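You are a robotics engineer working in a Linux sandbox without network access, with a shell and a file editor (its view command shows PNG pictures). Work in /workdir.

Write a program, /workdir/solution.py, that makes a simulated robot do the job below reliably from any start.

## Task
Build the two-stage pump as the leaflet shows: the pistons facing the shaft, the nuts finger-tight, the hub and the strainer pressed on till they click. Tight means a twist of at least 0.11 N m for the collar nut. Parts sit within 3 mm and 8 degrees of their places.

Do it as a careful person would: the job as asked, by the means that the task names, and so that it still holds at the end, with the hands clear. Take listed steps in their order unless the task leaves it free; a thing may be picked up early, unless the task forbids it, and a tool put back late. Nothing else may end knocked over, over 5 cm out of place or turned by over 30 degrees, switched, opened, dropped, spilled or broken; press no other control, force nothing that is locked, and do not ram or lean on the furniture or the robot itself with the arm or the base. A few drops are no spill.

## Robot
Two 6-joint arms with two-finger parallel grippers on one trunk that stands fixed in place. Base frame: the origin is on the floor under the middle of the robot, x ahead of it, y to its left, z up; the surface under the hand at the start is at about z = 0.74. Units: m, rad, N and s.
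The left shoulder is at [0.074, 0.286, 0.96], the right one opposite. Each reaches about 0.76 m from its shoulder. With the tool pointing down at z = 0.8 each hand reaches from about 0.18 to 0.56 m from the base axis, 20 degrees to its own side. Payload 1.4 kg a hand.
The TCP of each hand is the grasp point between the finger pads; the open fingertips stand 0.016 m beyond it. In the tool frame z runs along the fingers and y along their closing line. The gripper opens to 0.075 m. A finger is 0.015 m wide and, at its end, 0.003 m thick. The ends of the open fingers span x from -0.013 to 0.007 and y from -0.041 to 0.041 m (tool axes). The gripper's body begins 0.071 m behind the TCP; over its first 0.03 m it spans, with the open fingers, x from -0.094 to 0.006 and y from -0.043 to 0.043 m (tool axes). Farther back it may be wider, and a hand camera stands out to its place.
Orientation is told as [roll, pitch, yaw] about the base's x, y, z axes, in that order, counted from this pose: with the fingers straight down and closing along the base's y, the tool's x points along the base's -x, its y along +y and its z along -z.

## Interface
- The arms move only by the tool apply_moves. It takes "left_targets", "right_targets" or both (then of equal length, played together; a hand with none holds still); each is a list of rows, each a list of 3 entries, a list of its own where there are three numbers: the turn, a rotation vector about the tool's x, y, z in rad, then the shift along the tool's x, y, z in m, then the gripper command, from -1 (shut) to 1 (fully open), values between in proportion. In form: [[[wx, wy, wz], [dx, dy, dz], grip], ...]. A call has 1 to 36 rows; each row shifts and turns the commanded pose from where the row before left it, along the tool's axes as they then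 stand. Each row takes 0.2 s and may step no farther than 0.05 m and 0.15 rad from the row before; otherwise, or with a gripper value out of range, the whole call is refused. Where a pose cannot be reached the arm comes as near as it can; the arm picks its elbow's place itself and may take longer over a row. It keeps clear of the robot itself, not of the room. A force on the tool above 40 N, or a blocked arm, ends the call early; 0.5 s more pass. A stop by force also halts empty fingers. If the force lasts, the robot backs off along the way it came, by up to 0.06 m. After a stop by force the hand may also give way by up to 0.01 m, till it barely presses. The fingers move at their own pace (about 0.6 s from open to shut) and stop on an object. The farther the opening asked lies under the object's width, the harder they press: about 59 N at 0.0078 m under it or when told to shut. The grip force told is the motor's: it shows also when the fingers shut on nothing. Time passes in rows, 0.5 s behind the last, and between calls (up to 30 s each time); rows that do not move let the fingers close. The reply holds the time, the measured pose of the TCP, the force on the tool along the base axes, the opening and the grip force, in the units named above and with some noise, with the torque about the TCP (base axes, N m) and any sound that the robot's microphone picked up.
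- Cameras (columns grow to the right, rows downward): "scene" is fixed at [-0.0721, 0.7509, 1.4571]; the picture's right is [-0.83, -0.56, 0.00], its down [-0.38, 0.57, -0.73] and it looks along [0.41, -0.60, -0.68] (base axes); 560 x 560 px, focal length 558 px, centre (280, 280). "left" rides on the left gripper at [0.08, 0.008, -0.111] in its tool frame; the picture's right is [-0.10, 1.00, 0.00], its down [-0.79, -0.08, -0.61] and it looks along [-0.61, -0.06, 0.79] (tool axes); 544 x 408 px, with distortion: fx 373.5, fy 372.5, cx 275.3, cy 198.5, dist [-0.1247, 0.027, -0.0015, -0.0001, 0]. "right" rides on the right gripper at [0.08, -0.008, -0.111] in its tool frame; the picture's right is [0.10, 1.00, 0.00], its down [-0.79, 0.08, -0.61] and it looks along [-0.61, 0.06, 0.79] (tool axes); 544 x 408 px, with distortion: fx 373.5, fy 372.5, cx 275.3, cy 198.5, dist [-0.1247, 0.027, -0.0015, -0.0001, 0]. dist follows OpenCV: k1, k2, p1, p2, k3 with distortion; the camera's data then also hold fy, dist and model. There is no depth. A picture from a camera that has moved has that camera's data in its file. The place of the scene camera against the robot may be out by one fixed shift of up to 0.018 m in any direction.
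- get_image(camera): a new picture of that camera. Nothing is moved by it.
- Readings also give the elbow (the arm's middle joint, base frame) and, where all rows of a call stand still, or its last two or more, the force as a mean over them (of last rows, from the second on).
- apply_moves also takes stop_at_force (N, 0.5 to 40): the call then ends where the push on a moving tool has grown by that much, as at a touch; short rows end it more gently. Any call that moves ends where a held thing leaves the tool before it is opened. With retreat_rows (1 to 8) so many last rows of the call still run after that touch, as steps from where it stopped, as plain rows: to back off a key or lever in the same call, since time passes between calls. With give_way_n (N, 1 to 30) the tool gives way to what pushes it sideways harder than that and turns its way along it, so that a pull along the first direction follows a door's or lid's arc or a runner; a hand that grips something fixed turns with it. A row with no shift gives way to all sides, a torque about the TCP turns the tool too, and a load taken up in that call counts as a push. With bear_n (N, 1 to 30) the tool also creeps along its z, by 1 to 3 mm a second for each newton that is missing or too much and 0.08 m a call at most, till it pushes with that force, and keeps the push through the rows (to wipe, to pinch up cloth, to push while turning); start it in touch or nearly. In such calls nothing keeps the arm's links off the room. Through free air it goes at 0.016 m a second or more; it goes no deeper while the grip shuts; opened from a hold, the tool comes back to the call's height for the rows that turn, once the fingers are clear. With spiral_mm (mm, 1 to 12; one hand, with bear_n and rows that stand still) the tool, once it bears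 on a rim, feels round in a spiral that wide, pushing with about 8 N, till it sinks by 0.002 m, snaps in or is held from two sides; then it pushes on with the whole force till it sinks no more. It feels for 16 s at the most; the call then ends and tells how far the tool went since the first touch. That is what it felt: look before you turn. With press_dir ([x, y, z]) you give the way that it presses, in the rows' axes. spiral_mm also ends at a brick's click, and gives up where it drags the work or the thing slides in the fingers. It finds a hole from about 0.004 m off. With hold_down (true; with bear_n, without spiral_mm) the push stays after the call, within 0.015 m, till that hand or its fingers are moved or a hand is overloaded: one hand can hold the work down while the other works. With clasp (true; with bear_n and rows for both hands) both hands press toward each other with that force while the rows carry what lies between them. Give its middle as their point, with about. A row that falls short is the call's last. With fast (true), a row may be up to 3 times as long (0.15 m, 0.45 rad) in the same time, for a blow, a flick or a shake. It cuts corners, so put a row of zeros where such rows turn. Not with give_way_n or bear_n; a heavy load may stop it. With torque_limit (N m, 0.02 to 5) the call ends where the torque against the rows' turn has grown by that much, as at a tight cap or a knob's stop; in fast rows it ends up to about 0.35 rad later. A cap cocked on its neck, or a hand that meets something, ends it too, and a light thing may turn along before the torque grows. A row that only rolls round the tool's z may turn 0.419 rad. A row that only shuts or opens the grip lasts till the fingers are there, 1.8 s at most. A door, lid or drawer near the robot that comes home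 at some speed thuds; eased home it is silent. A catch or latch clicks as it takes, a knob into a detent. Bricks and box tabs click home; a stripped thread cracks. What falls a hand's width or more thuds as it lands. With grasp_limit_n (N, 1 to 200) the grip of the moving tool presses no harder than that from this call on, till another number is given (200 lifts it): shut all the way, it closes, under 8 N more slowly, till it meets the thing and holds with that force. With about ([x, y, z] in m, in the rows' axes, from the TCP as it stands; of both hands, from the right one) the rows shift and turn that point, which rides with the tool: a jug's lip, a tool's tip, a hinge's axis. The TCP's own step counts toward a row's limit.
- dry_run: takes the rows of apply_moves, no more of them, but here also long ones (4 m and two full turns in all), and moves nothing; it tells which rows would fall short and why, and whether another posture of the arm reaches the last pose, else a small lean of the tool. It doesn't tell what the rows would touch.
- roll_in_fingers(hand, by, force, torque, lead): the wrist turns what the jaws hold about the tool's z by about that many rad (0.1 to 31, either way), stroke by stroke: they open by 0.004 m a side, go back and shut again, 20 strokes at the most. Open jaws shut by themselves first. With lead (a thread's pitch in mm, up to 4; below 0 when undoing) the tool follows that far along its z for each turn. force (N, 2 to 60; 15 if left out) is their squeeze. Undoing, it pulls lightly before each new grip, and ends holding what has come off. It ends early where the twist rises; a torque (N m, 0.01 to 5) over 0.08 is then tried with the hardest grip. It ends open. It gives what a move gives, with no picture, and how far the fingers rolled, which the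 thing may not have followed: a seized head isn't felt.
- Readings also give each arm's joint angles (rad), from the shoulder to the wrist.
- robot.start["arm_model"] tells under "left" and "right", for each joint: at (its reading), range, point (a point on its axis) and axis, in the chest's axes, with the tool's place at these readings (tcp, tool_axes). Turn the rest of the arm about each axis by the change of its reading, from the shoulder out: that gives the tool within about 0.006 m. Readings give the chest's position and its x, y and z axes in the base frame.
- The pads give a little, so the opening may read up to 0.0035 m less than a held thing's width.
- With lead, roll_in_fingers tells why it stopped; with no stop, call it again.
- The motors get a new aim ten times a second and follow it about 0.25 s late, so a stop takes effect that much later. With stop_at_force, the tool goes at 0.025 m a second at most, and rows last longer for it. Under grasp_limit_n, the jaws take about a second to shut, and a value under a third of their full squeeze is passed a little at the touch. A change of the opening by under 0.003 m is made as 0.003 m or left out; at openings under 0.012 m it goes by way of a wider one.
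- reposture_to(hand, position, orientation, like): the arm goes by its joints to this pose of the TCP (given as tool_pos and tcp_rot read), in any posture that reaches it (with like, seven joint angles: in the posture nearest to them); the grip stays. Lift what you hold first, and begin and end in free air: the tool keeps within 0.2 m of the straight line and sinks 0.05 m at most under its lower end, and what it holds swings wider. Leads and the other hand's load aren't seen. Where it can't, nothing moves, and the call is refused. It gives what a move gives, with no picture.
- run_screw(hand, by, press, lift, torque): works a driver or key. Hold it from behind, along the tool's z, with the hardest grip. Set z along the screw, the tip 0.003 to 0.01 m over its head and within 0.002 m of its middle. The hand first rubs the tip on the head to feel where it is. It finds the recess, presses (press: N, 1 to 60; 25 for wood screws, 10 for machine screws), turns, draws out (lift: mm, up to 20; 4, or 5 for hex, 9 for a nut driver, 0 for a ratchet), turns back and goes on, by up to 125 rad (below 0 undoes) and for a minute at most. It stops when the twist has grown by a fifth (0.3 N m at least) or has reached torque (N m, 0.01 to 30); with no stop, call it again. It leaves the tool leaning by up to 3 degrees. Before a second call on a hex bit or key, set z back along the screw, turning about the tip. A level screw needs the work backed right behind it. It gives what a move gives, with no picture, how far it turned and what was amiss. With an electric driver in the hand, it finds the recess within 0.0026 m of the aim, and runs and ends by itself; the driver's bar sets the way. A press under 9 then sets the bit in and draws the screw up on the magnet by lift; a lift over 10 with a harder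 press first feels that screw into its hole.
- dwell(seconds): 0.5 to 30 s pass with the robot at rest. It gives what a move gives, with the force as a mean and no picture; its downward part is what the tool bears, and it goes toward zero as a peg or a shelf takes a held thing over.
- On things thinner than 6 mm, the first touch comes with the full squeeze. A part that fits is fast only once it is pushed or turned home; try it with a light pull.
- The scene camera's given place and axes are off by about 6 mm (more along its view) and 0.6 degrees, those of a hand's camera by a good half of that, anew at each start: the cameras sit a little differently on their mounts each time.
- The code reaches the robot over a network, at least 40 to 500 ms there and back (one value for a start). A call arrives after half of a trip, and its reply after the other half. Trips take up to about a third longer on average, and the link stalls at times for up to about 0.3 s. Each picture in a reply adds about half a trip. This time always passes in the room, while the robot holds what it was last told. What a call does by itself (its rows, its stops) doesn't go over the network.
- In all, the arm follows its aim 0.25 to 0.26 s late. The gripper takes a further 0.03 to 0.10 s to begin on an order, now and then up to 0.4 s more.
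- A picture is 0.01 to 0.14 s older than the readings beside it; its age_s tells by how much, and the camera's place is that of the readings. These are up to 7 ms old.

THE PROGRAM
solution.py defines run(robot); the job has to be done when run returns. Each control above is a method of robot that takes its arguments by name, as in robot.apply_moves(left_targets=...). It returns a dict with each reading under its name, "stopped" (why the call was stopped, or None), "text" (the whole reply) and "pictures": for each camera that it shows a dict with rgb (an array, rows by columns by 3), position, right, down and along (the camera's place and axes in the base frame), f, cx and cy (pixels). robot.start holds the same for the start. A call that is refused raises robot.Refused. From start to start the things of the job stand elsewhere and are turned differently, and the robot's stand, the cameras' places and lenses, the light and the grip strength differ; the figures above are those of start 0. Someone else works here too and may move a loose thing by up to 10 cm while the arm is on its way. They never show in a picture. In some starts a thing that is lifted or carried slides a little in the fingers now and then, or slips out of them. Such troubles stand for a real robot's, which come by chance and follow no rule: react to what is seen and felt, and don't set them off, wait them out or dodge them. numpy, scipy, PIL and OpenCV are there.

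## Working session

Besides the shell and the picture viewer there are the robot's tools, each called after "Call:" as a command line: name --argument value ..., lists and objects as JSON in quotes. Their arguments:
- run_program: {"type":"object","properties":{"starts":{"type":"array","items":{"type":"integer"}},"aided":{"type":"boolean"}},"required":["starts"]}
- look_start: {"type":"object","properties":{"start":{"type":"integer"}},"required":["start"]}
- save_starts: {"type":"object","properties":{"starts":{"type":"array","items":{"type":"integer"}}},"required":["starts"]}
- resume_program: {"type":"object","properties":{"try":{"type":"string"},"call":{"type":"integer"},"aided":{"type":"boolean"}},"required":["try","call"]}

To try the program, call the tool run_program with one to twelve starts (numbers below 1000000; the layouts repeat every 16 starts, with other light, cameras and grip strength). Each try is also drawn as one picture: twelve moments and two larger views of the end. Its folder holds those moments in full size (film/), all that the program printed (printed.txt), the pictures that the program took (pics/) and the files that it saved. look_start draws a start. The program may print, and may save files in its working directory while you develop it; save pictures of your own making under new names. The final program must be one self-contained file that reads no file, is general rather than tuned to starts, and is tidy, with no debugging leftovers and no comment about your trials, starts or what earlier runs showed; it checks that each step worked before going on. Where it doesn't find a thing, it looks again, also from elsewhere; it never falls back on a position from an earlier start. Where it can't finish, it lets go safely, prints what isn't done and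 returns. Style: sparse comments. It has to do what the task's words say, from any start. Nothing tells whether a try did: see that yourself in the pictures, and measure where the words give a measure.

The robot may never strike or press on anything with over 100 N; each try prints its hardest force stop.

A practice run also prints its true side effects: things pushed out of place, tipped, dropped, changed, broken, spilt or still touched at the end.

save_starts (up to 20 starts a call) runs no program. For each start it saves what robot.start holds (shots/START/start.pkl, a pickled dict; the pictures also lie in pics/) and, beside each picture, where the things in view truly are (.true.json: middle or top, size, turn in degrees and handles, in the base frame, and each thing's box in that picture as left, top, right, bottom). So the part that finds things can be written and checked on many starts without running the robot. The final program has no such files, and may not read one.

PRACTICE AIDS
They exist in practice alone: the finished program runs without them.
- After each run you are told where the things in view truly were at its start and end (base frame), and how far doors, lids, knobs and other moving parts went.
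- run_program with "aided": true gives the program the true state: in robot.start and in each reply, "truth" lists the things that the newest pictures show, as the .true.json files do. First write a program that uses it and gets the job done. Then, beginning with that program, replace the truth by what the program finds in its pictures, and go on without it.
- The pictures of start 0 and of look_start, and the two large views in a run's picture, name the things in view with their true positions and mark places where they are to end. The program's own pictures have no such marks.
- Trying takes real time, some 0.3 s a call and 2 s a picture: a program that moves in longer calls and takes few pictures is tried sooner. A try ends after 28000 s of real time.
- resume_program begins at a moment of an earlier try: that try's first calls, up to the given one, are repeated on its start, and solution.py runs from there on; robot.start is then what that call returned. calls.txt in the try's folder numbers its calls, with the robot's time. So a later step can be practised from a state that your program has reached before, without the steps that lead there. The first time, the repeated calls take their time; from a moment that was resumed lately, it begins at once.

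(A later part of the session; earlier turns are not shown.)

```bash
cd /workdir && cat src/30_chain.py src/40_arm.py
```

```text
# ---------------------------------------------------------------- kinematics

DOWN = np.diag([-1.0, 1.0, -1.0])
JOINTS = [0, 1, 3, 4, 5, 6]
HAND_CORNERS = np.array([(x, y * side, z) for x, y, z in ((88, 0, -124), (0, 42, 0), (0, 53, -53), (-83, 54, -67))
                         for side in (1, -1)]) * MM


def read_pose(reply, side):
    return frame(reply[side + "_tool_pos"], Rotation.from_euler("xyz", reply[side + "_tcp_rot"]).as_matrix() @ DOWN)


def gaps(goals, poses):
    """Shifts and turns, in the outer axes, that take each pose to its goal."""
    turns = goals[:, :3, :3] @ poses[:, :3, :3].transpose(0, 2, 1)
    return np.c_[goals[:, :3, 3] - poses[:, :3, 3], Rotation.from_matrix(turns).as_rotvec()]


def trunk_gaps(readings):
    """How far the hand's corners stay beside and above the trunk's plate, and off the shoulders."""
    x, y, z = np.moveaxis(HAND_CORNERS @ readings[:, :3, :3].transpose(0, 2, 1) + readings[:, None, :3, 3], -1, 0)
    return np.maximum(x - 0.172, np.abs(y) - 0.451), z - 0.877, np.hypot(x - 0.06, np.abs(y) - 0.3) - 0.068


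class Chain:
    """An arm's joints, and how the true tool lies off its readings (joint offsets, sag, base and tool)."""
    PRIOR = np.r_[[0.05] * 6, [0.04] * 4, [0.015, 0.015, 0.008], [0.02] * 3, [0.003] * 3, [0.015] * 3]

    def __init__(self, start, side):
        model = start["arm_model"][side]
        chest = frame(start["chest position"], Rotation.from_matrix(np.array(start["chest axes"]).T).as_matrix())
        self.at, self.range = np.array(model["at"])[JOINTS], np.array(model["range"])[JOINTS]
        self.points = carry(chest, np.array(model["point"])[JOINTS])
        self.axes = unit(np.array(model["axis"])[JOINTS]) @ chest[:3, :3].T
        self.home = chest @ frame(model["tcp"], Rotation.from_matrix(np.array(model["tool_axes"]).T).as_matrix())
        self.screws = np.zeros((6, 4, 4))
        for screw, axis, point in zip(self.screws, self.axes, self.points):
            screw[:3, :3], screw[:3, 3] = np.cross(axis, -np.eye(3)), np.cross(point, axis)
        self.shoulder = np.r_[self.points[0, :2], self.points[1, 2]]
        self.range[2, 0] = 0.45
        self.sightings = []
        self.adopt(np.zeros(len(self.PRIOR)))

    def adopt(self, errors):
        self.errors = errors
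        self.base = frame(self.shoulder) @ twist(errors[10:16]) @ frame(-self.shoulder)
        self.tool = twist(errors[16:])

    def nominal(self, joints):
        """Tool poses, Jacobians and the joints' places for rows of joint angles."""
        pose, axes, points = np.broadcast_to(np.eye(4), (len(joints), 4, 4)), [], []
        for k, screw in enumerate(self.screws):
            axes.append(pose[:, :3, :3] @ self.axes[k])
            points.append(pose[:, :3, :3] @ self.points[k] + pose[:, :3, 3])
            angle = (joints[:, k] - self.at[k])[:, None, None]
            pose = pose @ (np.eye(4) + np.sin(angle) * screw + (1 - np.cos(angle)) * (screw @ screw))
        pose, axes, points = pose @ self.home, np.stack(axes, 1), np.stack(points, 1)
        jacobian = np.concatenate([np.cross(axes, pose[:, None, :3, 3] - points), axes], 2).transpose(0, 2, 1)
        return pose, jacobian, points

    def _bend(self, jacobian):
        return self.errors[:6] + np.pad(self.errors[6:10] * jacobian[:, 2, 1:5], ((0, 0), (1, 1)))

    def warp(self, joints):
        """The frames that turn tool readings at these joint angles into true poses."""
        pose, jacobian, _ = self.nominal(joints)
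        return self.base @ self.nominal(joints + self._bend(jacobian))[0] @ np.linalg.inv(pose)

    def true(self, reading, joints):
        return self.warp(joints[None])[0] @ reading @ self.tool

    def reading(self, pose, joints):
        return inv(self.warp(joints[None])[0]) @ pose @ inv(self.tool)

    def solve(self, poses, near=None):
        """Joint angles for true tool poses, and how far (rad) each stays from the limits; below 0 if out of reach."""
        goals = inv(self.base) @ np.array(poses).reshape(-1, 4, 4) @ inv(self.tool)
        if near is None:
            away = goals[:, :2, 3] - 0.08 * goals[:, :2, 2] + 0.043 * -goals[:, :2, 0] - self.shoulder[:2]
            heading = np.arctan2(away[:, 1], away[:, 0])
            spin = wrap(np.arctan2(-goals[:, 0, 1], goals[:, 1, 1]) - heading)
            joints = np.tile([0, 0.7, 1.3, 0.9, 1.57, 0], (len(goals), 1))
            joints[:, 0], joints[:, 5] = heading * self.axes[0, 2], spin * np.sign(self.axes[5, 2])
        else:
            joints = np.broadcast_to(near, (len(goals), 6)) + self.errors[:6]
        for _ in range(14):
            pose, jacobian, _ = self.nominal(joints)
            gap, across = gaps(goals, pose), jacobian.transpose(0, 2, 1)
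            if np.abs(gap).max(initial=0) < 1e-5:
                break
            step = np.linalg.solve(across @ jacobian + 2e-5 * np.eye(6), across @ gap[..., None])[..., 0]
            joints = joints + step / np.maximum(1, np.abs(step).max(1, keepdims=True) / 0.45)
        joints = joints - self._bend(jacobian)
        room = np.minimum(joints - self.range[:, 0], self.range[:, 1] - joints).min(1) - 0.1
        beside, above, off = trunk_gaps(self.nominal(joints)[0])
        room = np.minimum(room, 8 * np.minimum(np.maximum(beside, above), off).min(1) + 0.04)
        return joints, np.where(np.abs(gap).max(1) < 3e-4, room, -1.0)

    def learn(self, joints, reading, pose, info):
        """Adds a true tool pose seen in a picture and fits the errors anew."""
        cover = np.linalg.inv(info + np.diag([50.0] * 3 + [10.0] * 3) ** 2) + np.diag([4e-4] * 3 + [2e-3] * 3) ** 2
        self.sightings.append((joints, reading, pose, np.linalg.cholesky(np.linalg.inv(cover)).T))
        self._refit()

    def rebase(self, move):
        self.sightings = [(joints, reading, move @ pose, scale) for joints, reading, pose, scale in self.sightings]
        self.errors[10:16] = untwist(frame(-self.shoulder) @ move @ self.base @ frame(self.shoulder))
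        self._refit()

    def _refit(self):
        joints, readings, poses, scales = (np.array(column) for column in zip(*self.sightings))

        def misses(errors):
            self.adopt(errors)
            return np.einsum("ijk,ik->ij", scales, gaps(poses, self.warp(joints) @ readings @ self.tool))

        errors = self.errors
        for _ in range(3):
            miss = misses(errors)
            weight = np.repeat(1 / (1 + (miss ** 2).sum(1) / 25), 6)
            slope = np.array([(miss - misses(errors + 1e-5 * axis)).ravel() * 1e5 for axis in np.eye(len(errors))])
            normal = (slope * weight) @ slope.T + np.diag(self.PRIOR ** -2)
            errors = errors + np.linalg.solve(normal, (slope * weight) @ miss.ravel() - errors / self.PRIOR ** 2)
        self.adopt(errors)
# ---------------------------------------------------------------- an arm with its gripper and camera

SPAN = 0.075
MARGIN, HEADROOM = 10, 8 * MM
TIP = 0.0155
STIFFNESS, RIGIDITY = 2000.0, 10000.0
MOUNTS = {"left": [0.0806, 0.0077, -0.1108, -0.4957, -0.5469, 1.6021],
          "right": [0.0806, -0.0077, -0.1108, -0.5330, -0.4832, 1.4163]}
FINGERS = {side: Shape(finger(side)) for side in (1, -1)}
FINGER_SKINS = {side: np.vstack([shape.skin(5), shape.points[shape.points[:, 2] > 0]]) + Z * MM
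                for side, shape in FINGERS.items()}
BODY_SKIN = Shape([Prism(box(-94, 7, -46, 46), -101, -69), Prism(box(-78, 7, -30, 30), -70, -55),
                   Prism(circle(33, (-43, 0)), -220, -100), Prism(box(58, 104, -26, 26), -140, -95),
                   Prism(box(-20, 70, -20, 20), -150, -112)], step=8, cell=2).skin(8)


def hand_cloud(opening):
    return np.vstack([BODY_SKIN] + [skin + Y * side * opening / 2 for side, skin in FINGER_SKINS.items()])


def grip_for(width):
    return min(2 * width / SPAN - 1, 1)


def between(start, goal, step=0.03, angle=0.12):
    """Poses along the straight way to the goal."""
    gap = gaps(goal[None], start[None])[0]
    count = int(max(norm(gap[:3]) / step, norm(gap[3:]) / angle)) + 1
    return [turned(shifted(start, gap[:3] * k / count), gap[3:] * k / count) for k in range(1, count + 1)]


class Arm:
    def __init__(self, robot, side):
        self.robot, self.side, self.chain = robot, side, Chain(robot.start, side)
        self.heard, self.failures = "", []
        self._take(robot.start)
        self.command, self.grip, self.offset = self.reading, 1.0, np.eye(4)
        self.told_mount = self.mount = twist(np.array(MOUNTS[side]))
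        self.load, self.hold, self.width, self.squeeze = None, None, 0.0, 200

    def _take(self, reply):
        side = self.side
        self.reply, self.reading = reply, read_pose(reply, side)
        self.joints = np.array(reply[side + "_joint angles"])[JOINTS]
        self.opening, self.force = reply[side + "_opening"], np.array(reply[side + "_wrist_force"])
        self.heard += str(reply.get("heard", ""))

    @property
    def pose(self):
        return self.offset @ self.chain.true(self.reading, self.joints)

    @property
    def aim(self):
        return self.offset @ self.chain.true(self.command, self.joints)

    def cloud(self):
        """Points on the hand and on what it holds, in the tool frame."""
        held = [carry(self.hold, self.load.kind.cloud)] if self.load else []
        return np.vstack([hand_cloud(self.opening)] + held)

    def move(self, aims, grips=None, joints=None, **options):
        """Plays a row for each aim (a true pose); tells whether all of them ran without a stop."""
        aims = inv(self.offset) @ np.array(aims)
        if joints is None:
            joints, room = self.chain.solve(aims, self.joints)
            if room.min() < -0.12:
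                joints, room = self.chain.solve(aims)
            if room.min() < -0.12:
                self.fall_short(aims[-1])
        commands = np.linalg.inv(self.chain.warp(joints)) @ aims @ inv(self.chain.tool)
        rows, last, pace = [], self.command, 3 if options.get("fast") else 1
        for command, grip in zip(commands, grips or [self.grip] * len(commands)):
            for pose in between(last, command, 0.048 * pace, 0.145 * pace):
                step = untwist(inv(last) @ pose)
                rows.append((pose, [step[3:].round(6).tolist(), step[:3].round(6).tolist(), float(grip)]))
                last = pose
        for first in range(0, len(rows), 36):
            poses, targets = zip(*rows[first:first + 36])
            self._take(self.robot.apply_moves(**{self.side + "_targets": list(targets)}, **options))
            self._follow([self.command, *poses], options)
            self.grip = targets[-1][2]
            dbg_lead(self)  #dbg
            if "out of reach" in self.reply["text"]:
                self.command = self.reading
                self.fall_short(aims[-1])
            if self.reply["stopped"]:
                return False
        return True

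    def fall_short(self, goal):
        self.failures.append(goal)
        raise Trouble(f"the {self.side} arm can't reach there")

    def _follow(self, path, options):
        """Reckons where a call has left the commanded pose."""
        self.command = path[-1]
        if self.reply["stopped"]:
            path = np.array([pose for start, end in zip(path, path[1:]) for pose in [start, *between(start, end, MM, 0.01)]])
            self.command = path[norm(gaps(path, self.reading[None]) * [1, 1, 1, 0.1, 0.1, 0.1]).argmin()]
        gap = self.reading[:3, 3] - self.command[:3, 3]
        if "press_dir" in options:
            way = self.command[:3, :3] @ options["press_dir"]
            lead = way * max(self.force[2] - 2, 0) / STIFFNESS
            self.command = shifted(self.command, lead + (gap if "spiral_mm" in options else way * (gap @ way)))
        elif self.reply["stopped"] and norm(gap) > 5 * MM:
            self.command = self.reading

    def shift(self, vector, step=0.02, **options):
        return self.move(between(self.aim, shifted(self.aim, vector), step), **options)

    def gap(self, goal):
        return gaps(goal[None], self.pose[None])[0]

    def nudge(self, goal, gain=1.0, **options):
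        """Moves the command by what the readings say is still missing to the goal."""
        gap = self.gap(goal) * gain
        if self.force[2] > 7 and "stop_at_force" not in options:
            gap[2] = max(gap[2], 0)
        return self.move(between(self.aim, turned(shifted(self.aim, gap[:3]), gap[3:]), 0.008, 0.08), **options)

    def settle(self, goal, within=0.6 * MM, tries=5):
        """Works against the joints' friction till the readings put the tool at the goal."""
        for attempt in range(tries):
            gap = self.gap(goal)
            if norm(gap[:3] * [1, 1, 0.4]) < within and norm(gap[3:]) < 15 * within:
                break
            self.nudge(goal, 0.9 if attempt < 2 else 0.6)

    def sink(self, goal, within=0.7 * MM):
        """Goes down to the goal, ready to stop at a touch; tells how far above it the tool has stayed."""
        stops = 0
        for attempt in range(5):
            gap = self.gap(goal)
            if stops > 1 or norm(gap[:3] * [1, 1, 0.7]) < within:
                break
            stops += not self.nudge(goal, 1.0 if attempt < 2 else 0.7, stop_at_force=7)
        return -self.gap(goal)[2]

    def press(self, force, depth=0.0, **options):
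        """Lets the tool creep straight down, for about that depth, till it bears with that force."""
        way = self.aim[:3, :3].T @ -Z
        return self.move([self.aim] * min(int(max(depth, 0) / 0.003) + 4, 36), bear_n=force, press_dir=way.round(5).tolist(), **options)

    def relax(self):
        self.move([shifted(self.pose, Z * max(self.force[2], 0) / RIGIDITY)])

    def open(self, width, **options):
        self.move([self.aim], [grip_for(width)], **options)

    def shut(self, force=200):
        self.open(0, **({} if force == self.squeeze else {"grasp_limit_n": force}))
        self.squeeze = force

    def take(self, part, hold):
        self.load, self.hold, self.width = part, hold, self.opening

    @property
    def holding(self):
        return self.opening > max(self.width - 6 * MM, self.width / 2)

    @property
    def clicked(self):
        return "snap" in self.heard or "click" in self.heard

    def check_load(self):
        if not self.holding:
            raise Trouble(f"the {self.load.kind.name} has slipped out")

    def adjust(self, view, fit, keep=True):
        """Takes a fit of fixed things, made about the tool, as a correction of where the tool is."""
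        seen = inv(fit.move) @ view.tool
        if keep:
            self.chain.learn(view.joints, view.reading, seen, fit.info)
        modelled = self.chain.true(view.reading, view.joints)
        gap = np.linalg.solve(fit.info + np.diag(sizes(1.2, 0.2) ** -2), fit.info @ gaps(seen[None], modelled[None])[0])
        self.offset = turned(shifted(modelled, gap[:3]), gap[3:]) @ inv(modelled)
        self.place(view)

    def look(self):
        view = View(self.robot.get_image(camera=self.side)["pictures"][self.side])
        view.arm, view.joints, view.opening = self, self.joints, self.opening
        view.reading = view.told @ inv(self.told_mount)
        self.place(view)
        return view

    def place(self, view):
        """Gives a view the camera pose that the present calibration implies, and masks the fingers in it."""
        view.pose = self.mount
        mask = np.zeros(view.rgb.shape[:2], np.uint8)
        for side, shape in FINGERS.items():
            for wedge in shape.pieces:
                pixels = view.pixels(wedge.corners() * MM + Y * side * view.opening / 2)
                cv2.fillConvexPoly(mask, cv2.convexHull(np.round(pixels).astype(np.int32)), 1)
        view.blocked = cv2.dilate(mask, np.ones((5, 5), np.uint8)) > 0
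        view.tool = self.offset @ self.chain.true(view.reading, view.joints)
        view.pose = view.tool @ self.mount

    def find_mount(self, views):
        """Finds how the camera really sits from the edges of the fingers."""
        sights = []
        for view in views:
            view.pose = self.told_mount
            view.blocked = np.zeros_like(view.blocked)
            sights += [(view, shape, frame(Y * side * view.opening / 2), ()) for side, shape in FINGERS.items()]
        starts = [np.r_[0, 0, depth, 0, 0, 0] for depth in (0, 0.006, -0.006)]
        fit = best_fit(sights, self.told_mount, sizes((2, 2, 5), 0.2), (22, 12, 8, 5, 3, 2), starts)
        self.mount = inv(fit.move) @ self.told_mount
        for view in views:
            self.place(view)
        return fit.quality

    def route(self, goal, relief, cloud):
        """Poses and joint angles of a way to the goal: straight up, over everything, straight down.
        Also tells how many of them lead up."""
        chain, start = self.chain, self.chain.true(self.command, self.joints)
        (last,), (room,) = chain.solve(goal)
        (first,), (cramped,) = chain.solve(start, self.joints)
        for tuck in (0, 0.3, 0.6, 1) if room > -0.05 else ():
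            shares = np.linspace(0, 1, int(np.abs(last - first).max() / 0.09 + 14 * tuck) + 3)[:, None]
            joints = first + (last - first) * shares
            joints[:, 1:5] += tuck * np.sin(math.pi * shares) * ([0.25, 1.45, 1.2, 1.57] - joints[:, 1:5])
            readings = chain.nominal(joints)[0]
            poses = chain.warp(joints) @ readings @ chain.tool
            poses[0], poses[-1] = start, goal
            beside, above, _ = trunk_gaps(readings)
            rise = np.maximum(relief.rise(poses, cloud, MARGIN), np.where(beside < 0.012, -above, -1).max(1))
            rise = maximum_filter1d(np.maximum(rise + HEADROOM, 0), 3)
            for k in range(len(rise)):
                rise = np.maximum(rise, rise[k] - 0.02 * np.abs(np.arange(len(rise)) - k))
            poses[:, 2, 3] += rise
            up, down = between(start, poses[0], 0.02), between(poses[-1], goal, 0.02)
            poses = np.array(up + list(poses) + [poses[-1]] + down)
            joints = np.vstack([[first] * len(up), joints, [last] * (len(down) + 1)])
            joints, room = chain.solve(poses, joints)
            if room.min() > max(min(cramped - 0.01, -0.07), -0.3):
                return poses, joints, len(up) + 1
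        self.fall_short(goal)

    def travel(self, goal, relief, opening=None):
        """Goes to the goal; the fingers take a new opening once they are clear of everything."""
        self.offset, cloud, grip = np.eye(4), self.cloud(), self.grip
        if opening is not None:
            cloud, grip = np.vstack([cloud, hand_cloud(min(opening, SPAN))]), grip_for(opening)
        poses, joints, rising = self.route(goal, relief, cloud)
        grips = [self.grip] * rising + [grip] * (len(poses) - rising)
        if self.move(poses, grips, joints) and norm(self.gap(goal)[:3]) > 0.012:
            self.move([self.aim] * 3)
        if self.reply["stopped"] or norm(self.gap(goal)[:3]) > 0.025:
            self.command = self.reading
            raise Trouble(f"the {self.side} arm didn't arrive")
        self.command = self.command @ twist(untwist(inv(self.command) @ self.reading) * 0.3)
```

```bash
cd /workdir && cat src/50_scene.py src/55_detect.py
```

```text
# ---------------------------------------------------------------- what stands on the table

class Grasp:
    """A tool pose in a part's frame, with the opening that holds the part and the one that passes it."""

    def __init__(self, pose, width, opening, price=0.0):
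        self.pose, self.width, self.opening, self.price = pose, width, opening, price


class Grip:
    """Two faces of a part, `width` apart along y about `at`, that the fingertips may pass from `top` down to `low`.
    The part offers them again turned by each of `yaws`."""

    def __init__(self, width, low, top, yaws=range(0, 360, 10), at=(0, 0), slack=4.5):
        self.width, self.low, self.top, self.slack = np.array([width, low, top, slack]) * MM
        self.yaws, self.at = np.array(yaws) * DEG, np.array(at) * MM

    def grasps(self, yaws, pitch, roll=0.0, flip=0.0, rise=0.0, price=0.0):
        """A positive pitch leans the hand toward its camera; a roll lifts one finger above the other."""
        cos, sin = math.cos(roll), math.sin(roll)
        depth = min(self.top - self.low - rise - self.slack * sin, (self.width * sin + 8 * MM) / cos if roll else 1)
        width, bite = self.width * cos + depth * sin, depth * cos - self.width * sin
        rotation = rot(X * roll) @ rot(Z * flip) @ rot(-Y * pitch) @ DOWN
        crossing = np.r_[np.clip(6 * math.sin(pitch), -4, 4) * MM, 0, TIP - max(abs(pitch) - 0.7, 0) * 8 * MM]
        drop = (6 * MM - abs(crossing[0])) * abs(math.sin(pitch))
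        middle = np.r_[self.at + [0, (width * cos - self.width) / 2], self.top - depth + width * sin / 2 + drop]
        pose, price = frame(middle - rotation @ crossing, rotation), price + max(0.0, 6 - bite / MM) * 0.5
        return [Grasp(flat(yaw=yaw) @ pose, width, width + 2 * self.slack, price) for yaw in yaws if bite > 2.4 * MM]


def wall(outer, inner, low, top):
    """The grip with one finger in a ring's bore."""
    inner = math.sqrt(inner ** 2 - 36)
    return Grip(outer - inner, low, top, range(0, 360, 15), (0, -(outer + inner) / 2), slack=3.2)


class Kind:
    """A sort of part. It looks the same after a turn by `period` (0: round). It is fitted by its first grip."""

    def __init__(self, name, pieces, count, period, grips, tilts=(), step=1.2):
        self.name, self.count, self.period, self.grips = name, count, period * DEG, grips
        self.shape = Shape(pieces, step, step / 2.4)
        self.skin, self.cloud = self.shape.skin(0.75 * step), self.shape.skin(4)
        self.height, self.radius = self.shape.high[2], norm(self.shape.hull[:, :2]).max()
        self.crown = self.cloud[self.cloud[:, 2] > 0.4 * self.height]
        self.rests = [self.rest(tilt * DEG) for tilt in (0, *tilts)]

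    def rest(self, tilt):
        """The pose on level ground with the middle over the origin."""
        pose = frame(rotation=rot(Y * tilt)) @ frame(-self.shape.middle)
        return shifted(pose, -Z * carry(pose, self.shape.hull)[:, 2].min())


IDLER = Kind("idler gear", gear() + rod(6, 20, 41.5, 1.5, GREY), 1, 36, [Grip(12, 26, 40)])
SHAFT = Kind("drive shaft", shaft(), 1, 36, [Grip(15, 62, 87)], tilts=[98])
PLATE = Kind("port plate", port_plate(), 1, 360, [Grip(37, 9, 17.6), wall(18.4, 11.8, 8, 17.6)])
ECCENTRIC = Kind("eccentric bearing", bearing(20, 16.4, 12.6, 9.85, 13.8, WARM), 1, 0,
                 [Grip(40, 3, 13.8), wall(20, 9.85, 1, 13.8)])
PISTON = Kind("piston element", piston(), 3, 360,
              [Grip(24, 11, 25.7, (0, 180), (-1, 0)), Grip(39.1, 10, 22, (90,), (0, 5.1))])
CARRIER = Kind("bearing carrier", carrier(), 1, 120, [Grip(43, 10, 19), wall(21.4, 17.85, 8.5, 19)])
NUT = Kind("collar nut", nut(), 3, 60, [Grip(13, 7, 16, range(30, 360, 60)), Grip(14, 5, 16, range(0, 180, 15))])
BEARING = Kind("shaft bearing", bearing(17.5, 14.8, 10.5, 7.7, 10.8, GREY), 1, 0,
               [Grip(35, 4.4, 10.8), wall(17.5, 7.7, 0.5, 10.8)])
SPACER = Kind("bronze spacer", [Prism(circle(11.9), 0, 9.7, WARM, rims=(0.6, 1)), hole(circle(7.8), 0, 9.7, rims=(0.3, 1))],
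              1, 0, [Grip(24, 2.5, 9.7), wall(11.9, 7.8, 0.5, 9.7)])
HUB = Kind("coupling hub", hub(), 1, 120, [Grip(40, 3.5, 13), Grip(8.7, 14, 24, (90, 210, 330), (0, -15.3), 3.5)])
STRAINER = Kind("suction strainer", strainer(), 1, 0, [Grip(35, 30, 52)], tilts=[90])
SPIDER = Kind("drive spider", spider(), 1, 60,
              [Grip(40, 3.5, 10.3, range(0, 360, 60)), Grip(6.3, 0.5, 10.3, range(30, 360, 60), (18, 0), 3)])
BOARD = Kind("gear board", gear_board(), 1, 180, [], step=2.5)
KINDS = [BOARD, PLATE, CARRIER, SHAFT, STRAINER, IDLER, ECCENTRIC, HUB, SPIDER, BEARING, PISTON, SPACER, NUT]
HOUSING = Shape(housing(), 2.5, 1.0)
HOUSING_SKIN = HOUSING.skin(1.0)
PLATE_HOLES, PLATE_BOSS = Shape(plate_holes()), Shape([Prism(circle(18.4), 7, 17.6)])


class Part:
    def __init__(self, kind, pose):
        self.kind, self.pose, self.fitted = kind, pose, False
        self.belief, self.range, self.lift, self.spins = 5.0, 0.0, 0.0, 0.0

    @property
    def solid(self):
        return self.kind.shape, self.pose

    @property
    def middle(self):
        return carry(self.pose, self.kind.shape.middle)

    @property
    def upright(self):
        return tilt_of(self.pose) < 0.5


class Relief:
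    """The height of everything over the table. Where the hand is above it, it can also come and go straight up."""
    CELL, CORNER, SIZE = 1.5 * MM, np.array([-0.1, -0.8]), (740, 1070)

    def __init__(self, clouds=(), base=None):
        self.heights = np.full(self.SIZE, TABLE, np.float32) if base is None else base.heights.copy()
        for cloud in clouds:
            np.maximum.at(self.heights, self.cells(cloud), cloud[:, 2].astype(np.float32))
        self._grown = {}

    def cells(self, points):
        cell = np.clip((points[..., :2] - self.CORNER) / self.CELL, 0, np.array(self.SIZE) - 1).astype(np.int32)
        return cell[..., 0], cell[..., 1]

    def grown(self, margin):
        if margin not in self._grown:
            size = 2 * round(margin * MM / self.CELL) + 1
            self._grown[margin] = cv2.dilate(self.heights, cv2.getStructuringElement(cv2.MORPH_ELLIPSE, (size, size)))
        return self._grown[margin]

    def rise(self, poses, cloud, margin):
        """How far each pose would have to rise for the cloud to clear all that is within `margin` mm sideways."""
        heights, result = self.grown(margin), [np.zeros(0)]
        for first in range(0, len(poses), 200):
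            some = np.asarray(poses[first:first + 200], np.float32)
            points = cloud.astype(np.float32) @ some[:, :3, :3].transpose(0, 2, 1) + some[:, None, :3, 3]
            result.append((heights[self.cells(points)] - points[..., 2]).max(1))
        return np.concatenate(result)


def slab(x0, x1, y0, y1, height):
    grid = np.mgrid[x0:x1:MM, y0:y1:MM].reshape(2, -1).T
    return np.c_[grid, np.full(len(grid), height)]


class Scene:
    """The pump and the parts. `guesses` holds all that was ever sighted, `parts` the likeliest set of them."""

    def __init__(self):
        self.pump, self.guesses, self.parts = None, [], []
        self.ground = Relief([slab(-0.1, 0.155, -0.435, 0.435, 0.845)])
        self.floor = self.ground

    def on_pump(self, x=0.0, y=0.0, z=0.0, yaw=0.0):
        return self.pump @ flat(x * MM, y * MM, z * MM, yaw)

    def by_pump(self, part):
        return (np.abs(carry(inv(self.pump), part.middle)[:2]) < 0.125).all()

    @staticmethod
    def in_reach(spot):
        return 0.16 < spot[0] < 0.73 and abs(spot[1]) < 0.62

    def loose(self, kind=None):
        return [part for part in self.parts if not part.fitted and kind in (None, part.kind)]

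    def fitted(self, kind=None):
        return [part for part in self.parts if part.fitted and kind in (None, part.kind)]

    def missing(self):
        return [kind for kind in KINDS if sum(part.kind is kind and part.belief > 0.8 for part in self.parts) < kind.count]

    def fixed(self):
        return [(HOUSING, self.pump)] + [part.solid for part in self.fitted()]

    def solids(self, without=()):
        return [(HOUSING, self.pump)] + [part.solid for part in self.parts if part not in without]

    def sort_out(self):
        self.guesses, self.parts = [part for part in self.guesses if part.belief > 0], []
        for part in sorted(self.guesses, key=lambda part: -part.belief - 10 * part.fitted):
            inside = any(other.kind.shape.envelops(carry(inv(other.pose) @ part.pose, part.kind.cloud)).mean() > 0.25
                         for other in self.loose() if norm(other.middle - part.middle) < 0.12)
            if part.fitted or not inside and sum(other.kind is part.kind for other in self.parts) < part.kind.count:
                self.parts.append(part)
        self.floor = Relief(self.skins([part for part in self.loose() if part.kind is not BOARD]), self.ground)

    def footings(self, kind, pose, eye):
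        """The poses along the line of sight at which the part would rest on something."""
        middle, floor = carry(pose, kind.shape.middle), self.ground if kind is BOARD else self.floor
        foot = carry(pose, kind.shape.hull)[:, 2].min()
        slide = (eye - middle) / (eye - middle)[2]
        heights = floor.heights[floor.cells(middle + slide * (TABLE - foot + np.arange(0, 0.1, 0.002))[:, None])]
        for level in np.unique(heights.round(3)):
            placed = shifted(pose, slide * (level - foot))
            cloud = carry(placed, kind.cloud)
            sunk = floor.heights[floor.cells(cloud)] - cloud[:, 2] > 0.004
            if abs(floor.heights[floor.cells(carry(placed, kind.shape.middle))] - level) < 0.001 and sunk.mean() < 0.1:
                yield placed

    def skins(self, without):
        return [carry(self.pump, HOUSING_SKIN)] + [carry(part.pose, part.kind.skin) for part in self.parts
                                                   if part not in without]

    def relief(self, without=()):
        """All that is known, with a ramp behind it where the leaflet may lean."""
        relief = Relief(self.skins(without), self.ground)
        xs, ys = (Relief.CORNER[k] + Relief.CELL * np.arange(Relief.SIZE[k]) for k in (0, 1))
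        foot = np.where(np.abs(ys - self.pump[1, 3]) < 0.4, max(0.6, self.pump[0, 3] + 0.16), 0.8)
        for part in self.loose():
            beside = np.abs(ys - part.middle[1]) < 0.12
            foot[beside] = np.maximum(foot[beside], part.middle[0] + part.kind.radius + 0.025)
        relief.heights = np.maximum(relief.heights, np.clip(TABLE + 1.7 * (xs[:, None] - foot), 0, 1.03), dtype=np.float32)
        return relief

    def free_spots(self, part):
        """Places well clear of everything else, within the patch of table on which things were found."""
        grid = np.mgrid[0.2:0.6:0.02, -0.5:0.5:0.02].reshape(2, -1).T
        grid = grid[(grid @ self.patch[:, :2].T + self.patch[:, 2] < -part.kind.radius / 2).all(1)]
        relief = self.relief([part])
        room = cv2.distanceTransform((relief.heights < TABLE + MM).astype(np.uint8), cv2.DIST_L2, 5) * Relief.CELL
        room = room[relief.cells(grid)] - part.kind.radius
        return grid[room > 0.022], room[room > 0.022]
# ---------------------------------------------------------------- finding parts in a picture

EDGE_SAMPLES, TINT_SAMPLES, TILE = 56, 12, 24
SHIFTS = np.mgrid[-12:13:2, -12:13:2].reshape(2, -1).T


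def spaced(weights, count):
    total = np.cumsum(weights)
    return np.searchsorted(total, (np.arange(count) + 0.5) * total[-1] / count)


@functools.cache
def looks(kind, rest, elevation):
    """Poses of a resting part at many turns, with the edges and tints that a camera on the -x side sees of each."""
    shape, pose = kind.shape, kind.rests[rest]
    period = 2 * math.pi if rest else 0 if kind is PLATE else kind.period
    count = int(period * max(shape.radius, 0.02) / (0.0055 if period < math.pi else 0.008)) + 1
    rows = []
    for yaw in np.arange(count) * period / count:
        placed = flat(yaw=yaw) @ pose
        middle = carry(placed, shape.middle)
        eye = carry(inv(placed), middle + 0.27 * rot(Y * elevation * DEG) @ -X)
        edges = shape.outline(eye)
        length = norm(np.cross(shape.tangents[edges], unit(eye - shape.points[edges])))
        edges = edges[spaced(shape.weights[edges] ** 2 * length, EDGE_SAMPLES)]
        tints = shape.true_colours(eye, placed[2, :3])
        tints = tints if len(tints) else np.array([0])
        tints = tints[spaced(np.bincount(shape.patches[tints])[shape.patches[tints]] ** -0.7, TINT_SAMPLES)]
        points = carry(placed, np.vstack([shape.points[edges], shape.spots[tints]])) - middle
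        rows.append((shifted(placed, -middle), middle[2], points, shape.tangents[edges] @ placed[:3, :3].T,
                     shape.colours[tints]))
    return [np.array(column) for column in zip(*rows)]


def unexplained(view, known):
    """The picture's layers without the edges of the known solids."""
    layers = view.layers()
    marks = np.zeros((8, *layers.shape[1:]), np.uint8)
    for shape, pose in known:
        _, _, pixels, normals, _ = view.edges(shape, pose)
        marks[layer_of(normals), pixels[:, 1].round().astype(int), pixels[:, 0].round().astype(int)] = 1
    marks = np.array([cv2.dilate(mark, np.ones((7, 7))) for mark in marks]) > 0
    marks = marks | np.roll(marks, 1, 0) | np.roll(marks, -1, 0)
    layers[:8][marks] = np.minimum(layers[:8][marks], 0.15)
    layers[8:] -= 1
    return layers


def suspects(view, wanted, known, area):
    """Rough poses, with scores, at which the wanted (kind, rest) pairs match the picture."""
    view = view.shrunk(min(1.0, (view.pose[2, 3] - TABLE) / 0.26))
    layers, eye, border = unexplained(view, known), view.pose[:3, 3], 16
    busy = cv2.blur((layers[:8].max(0) > 0.6).astype(np.float32), (2 * TILE, 2 * TILE)) > 0.05
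    layers = np.pad(layers.astype(np.float32), ((0, 0), (border, border), (border, border)))
    strides = np.array([1, layers.shape[2]])
    weights = np.r_[np.full(EDGE_SAMPLES, 1 / EDGE_SAMPLES), np.full(TINT_SAMPLES, 0.3 / TINT_SAMPLES)].astype(np.float32)
    tiles = np.mgrid[TILE // 2:busy.shape[1]:TILE, TILE // 2:busy.shape[0]:TILE].reshape(2, -1).T
    tiles = tiles[busy[tiles[:, 1], tiles[:, 0]]]
    spots, found = view.on_level(tiles, TABLE + 0.012), []
    for tile, spot in zip(tiles, spots):
        ray = unit(spot - eye)
        if norm(spot - eye) > 0.43 or not area(spot):
            continue
        bearing = flat(yaw=math.atan2(ray[1], ray[0]))
        sets = [looks(kind, rest, 8 * round(math.asin(-ray[2]) / DEG / 8)) for kind, rest in wanted]
        poses, heights, points, tangents, tints = (np.concatenate(column) for column in zip(*sets))
        heights = heights + TABLE + 0.003
        points = carry(bearing, points) + (eye + ray * ((heights - eye[2]) / ray[2])[:, None])[:, None]
        pixels, normals, _ = view.normals(points[:, :EDGE_SAMPLES], carry(bearing, tangents))
        pixels = np.concatenate([pixels, view.pixels(points[:, EDGE_SAMPLES:])], 1)
        seen = view.shows(pixels, 0)
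        cells = np.round(pixels + border).astype(int) @ strides + np.c_[layer_of(normals), tints] * layers[0].size
        cells = np.where(seen, cells, 0)
        scores = np.einsum("ij,ijk->ik", weights * seen, layers.take(cells[..., None] + SHIFTS @ strides, mode="clip"))
        scores /= np.maximum(seen @ weights / weights.sum(), 0.7)[:, None]
        first = 0
        for (kind, rest), one in zip(wanted, sets):
            own = scores[first:first + len(one[0])]
            k, shift = np.unravel_index(own.argmax(), own.shape)
            if own[k, shift] > 0.38:
                middle = view.on_level(tile + SHIFTS[shift], heights[first + k])[0]
                found.append((own[k, shift], kind, rest, shifted(bearing @ poses[first + k], middle)))
            first += len(own)
    kept = []
    for suspect in sorted(found, key=lambda row: -row[0]):
        score, kind, _, pose = suspect
        near = [other for other in kept if norm(other[3][:3, 3] - pose[:3, 3]) < 0.012]
        if not any(other[1] is kind or other[0] > score + 0.15 for other in near):
            kept.append(suspect)
    return kept


def tint_match(view, kind, pose, others):
    """How well the part's coloured faces show their colours; the worst face counts most."""
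    shape = kind.shape
    index = shape.true_colours(carry(inv(pose), view.pose[:3, 3]), pose[2, :3])
    index = index[view.clear(carry(pose, shape.spots[index] + shape.spot_normals[index] * 1.5 * MM), others)]
    columns, rows = view.pixels(carry(pose, shape.spots[index])).T.round().astype(int)
    shown = view.tints[shape.colours[index] - WARM, rows % view.rgb.shape[0], columns % view.rgb.shape[1]]
    patches = shape.patches[index]
    return min([(shown[patches == patch].sum() + 3) / ((patches == patch).sum() + 3) for patch in set(patches)] + [1])


def refit(view, kind, pose, others, spread):
    """Fits a resting part whose place is known to about `spread` mm."""
    middle = carry(pose, kind.shape.middle)
    if tilt_of(pose) < 0.5:
        sigma = sizes((spread, spread, 2), (0, 0, 6 if kind.period and kind is not PLATE else 0))
    else:
        sigma = sizes((spread, spread, 3), 4)
    far = 2.6 * spread * MM * view.focal[0] / norm(middle - view.pose[:3, 3])
    return Fit([(view, kind.shape, pose, others)], frame(middle), sigma, [reach for reach in (12, 7, 4) if reach < far] + [3, 2])


def spin_scores(view, marks, poses, others):
    """How much of the marks is seen in the picture, for each of their poses."""
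    scores = []
    for pose in poses:
        _, _, pixels, normals, weight = view.edges(marks, pose, others)
        offsets, strength = view.crossings(pixels, normals, 2) if len(weight) else (np.zeros((0, 1)), 0)
        scores.append(weight @ ((strength * np.exp(-0.5 * offsets ** 2)).max(1) - 0.15))
    return np.array(scores)


def spin_plate(view, part, others):
    """Turns the port plate's model till its holes lie on those in the pictures."""
    yaws, level = np.arange(120) * 3 * DEG, part.pose @ flat(yaw=-yaw_of(part.pose))
    boss = [(PLATE_BOSS, part.pose)]
    part.spins = 0.7 * part.spins + spin_scores(view, PLATE_HOLES, [level @ flat(yaw=yaw) for yaw in yaws], others + boss)
    part.pose = level @ flat(yaw=yaws[part.spins.argmax()])
    part.pose = Fit([(view, PLATE_HOLES, part.pose, others + boss)], part.pose, sizes(0, (0, 0, 2)), (3, 2)).move @ part.pose


def sightings(view, scene, wanted):
    """The parts that a picture shows, the surest first."""
    known, found, eye = scene.fixed(), [], view.pose[:3, 3]
    for _, kind, _, rough in suspects(view, wanted, known, scene.in_reach):
        middle = carry(rough, X * -1.5 * MM if kind is PISTON else kind.shape.middle)
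        for pose in [rough] + [turned(rough, Z * math.pi, middle)] * (kind is PISTON or kind is STRAINER and tilt_of(rough) > 1):
            for placed in scene.footings(kind, pose, eye):
                fit = refit(view, kind, placed, known, 2)
                part = Part(kind, fit.move @ placed)
                part.lift, part.range = fit.state[2], norm(middle - eye)
                part.belief = (min(fit.quality, fit.weakest + 0.12) - 0.25) * math.sqrt(min(fit.count, 500)) / 5
                if part.belief > 0.25:
                    part.belief *= min(1, 1.4 * tint_match(view, kind, part.pose, known)) ** 2
                    found += [part] * bool(part.belief > 0.25)
    kept = []
    for part in sorted(found, key=lambda part: -part.belief):
        cloud = carry(part.pose, part.kind.cloud)
        outlines = [cv2.convexHull(view.pixels(carry(other.pose, other.kind.shape.hull)).astype(np.float32))
                    for other in kept if other.kind is not BOARD or part.kind is BOARD or part.middle[2] < TABLE + 0.02]
        samples = view.pixels(cloud[::max(1, len(cloud) // 40)]).tolist()
        if np.mean([any(cv2.pointPolygonTest(outline, sample, False) > 0 for outline in outlines) for sample in samples]) < 0.45:
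            kept.append(part)
    return kept


def take_stock(view, scene, close=False):
    """Updates the loose parts by a picture; a close one is trusted over what was known. Returns those it shows."""
    wanted = [(kind, rest) for kind in KINDS if len(scene.fitted(kind)) < kind.count for rest in range(len(kind.rests))]
    seen, shifts = [], []
    for new in sightings(view, scene, wanted):
        new.pose = shifted(new.pose, -Z * new.lift * new.upright)
        twins = [part for part in scene.guesses if part.kind is new.kind and part not in seen and not part.fitted
                 and norm(part.middle - new.middle) < 0.018 and part.pose[:3, 2] @ new.pose[:3, 2] > 0.9]
        part = twins[0] if twins else new
        if twins:
            shifts.append(new.middle - part.middle)
            if new.range < part.range or close and new.range < 0.3:
                spin = yaw_of(inv(new.pose) @ part.pose) * new.upright
                rest = wrap(spin, part.kind.period) if part.kind.period and part.kind is not PLATE else 0
                part.pose = new.pose @ flat(yaw=spin - rest)
                part.range = new.range
            part.belief, part.lift = min(part.belief + new.belief, 5), new.lift
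        else:
            scene.guesses.append(new)
        if part.kind is PLATE:
            new.spins = part.spins
            spin_plate(view, new, scene.fixed())
            part.spins, part.pose = new.spins, part.pose @ flat(yaw=yaw_of(inv(part.pose) @ new.pose))
        seen.append(part)
    for part in [part for part in scene.guesses if not part.fitted and part not in seen]:
        if close and shifts and norm(part.middle - view.tool[:3, 3]) < 0.16 and not scene.by_pump(part):
            part.pose = shifted(part.pose, np.median(shifts, 0) * [1, 1, 0])
        others = scene.solids([part] + [other for other in scene.parts if other not in seen and not other.fitted
                                        and norm(other.middle - part.middle) < 0.02])
        if norm(part.middle - view.pose[:3, 3]) < 0.36 and view.clear(carry(part.pose, part.kind.crown), others).mean() > 0.85:
            if refit(view, part.kind, part.pose, others, 3).quality < 0.35:
                part.belief = part.belief * 0.4 - 0.3
    scene.sort_out()
    return seen
```

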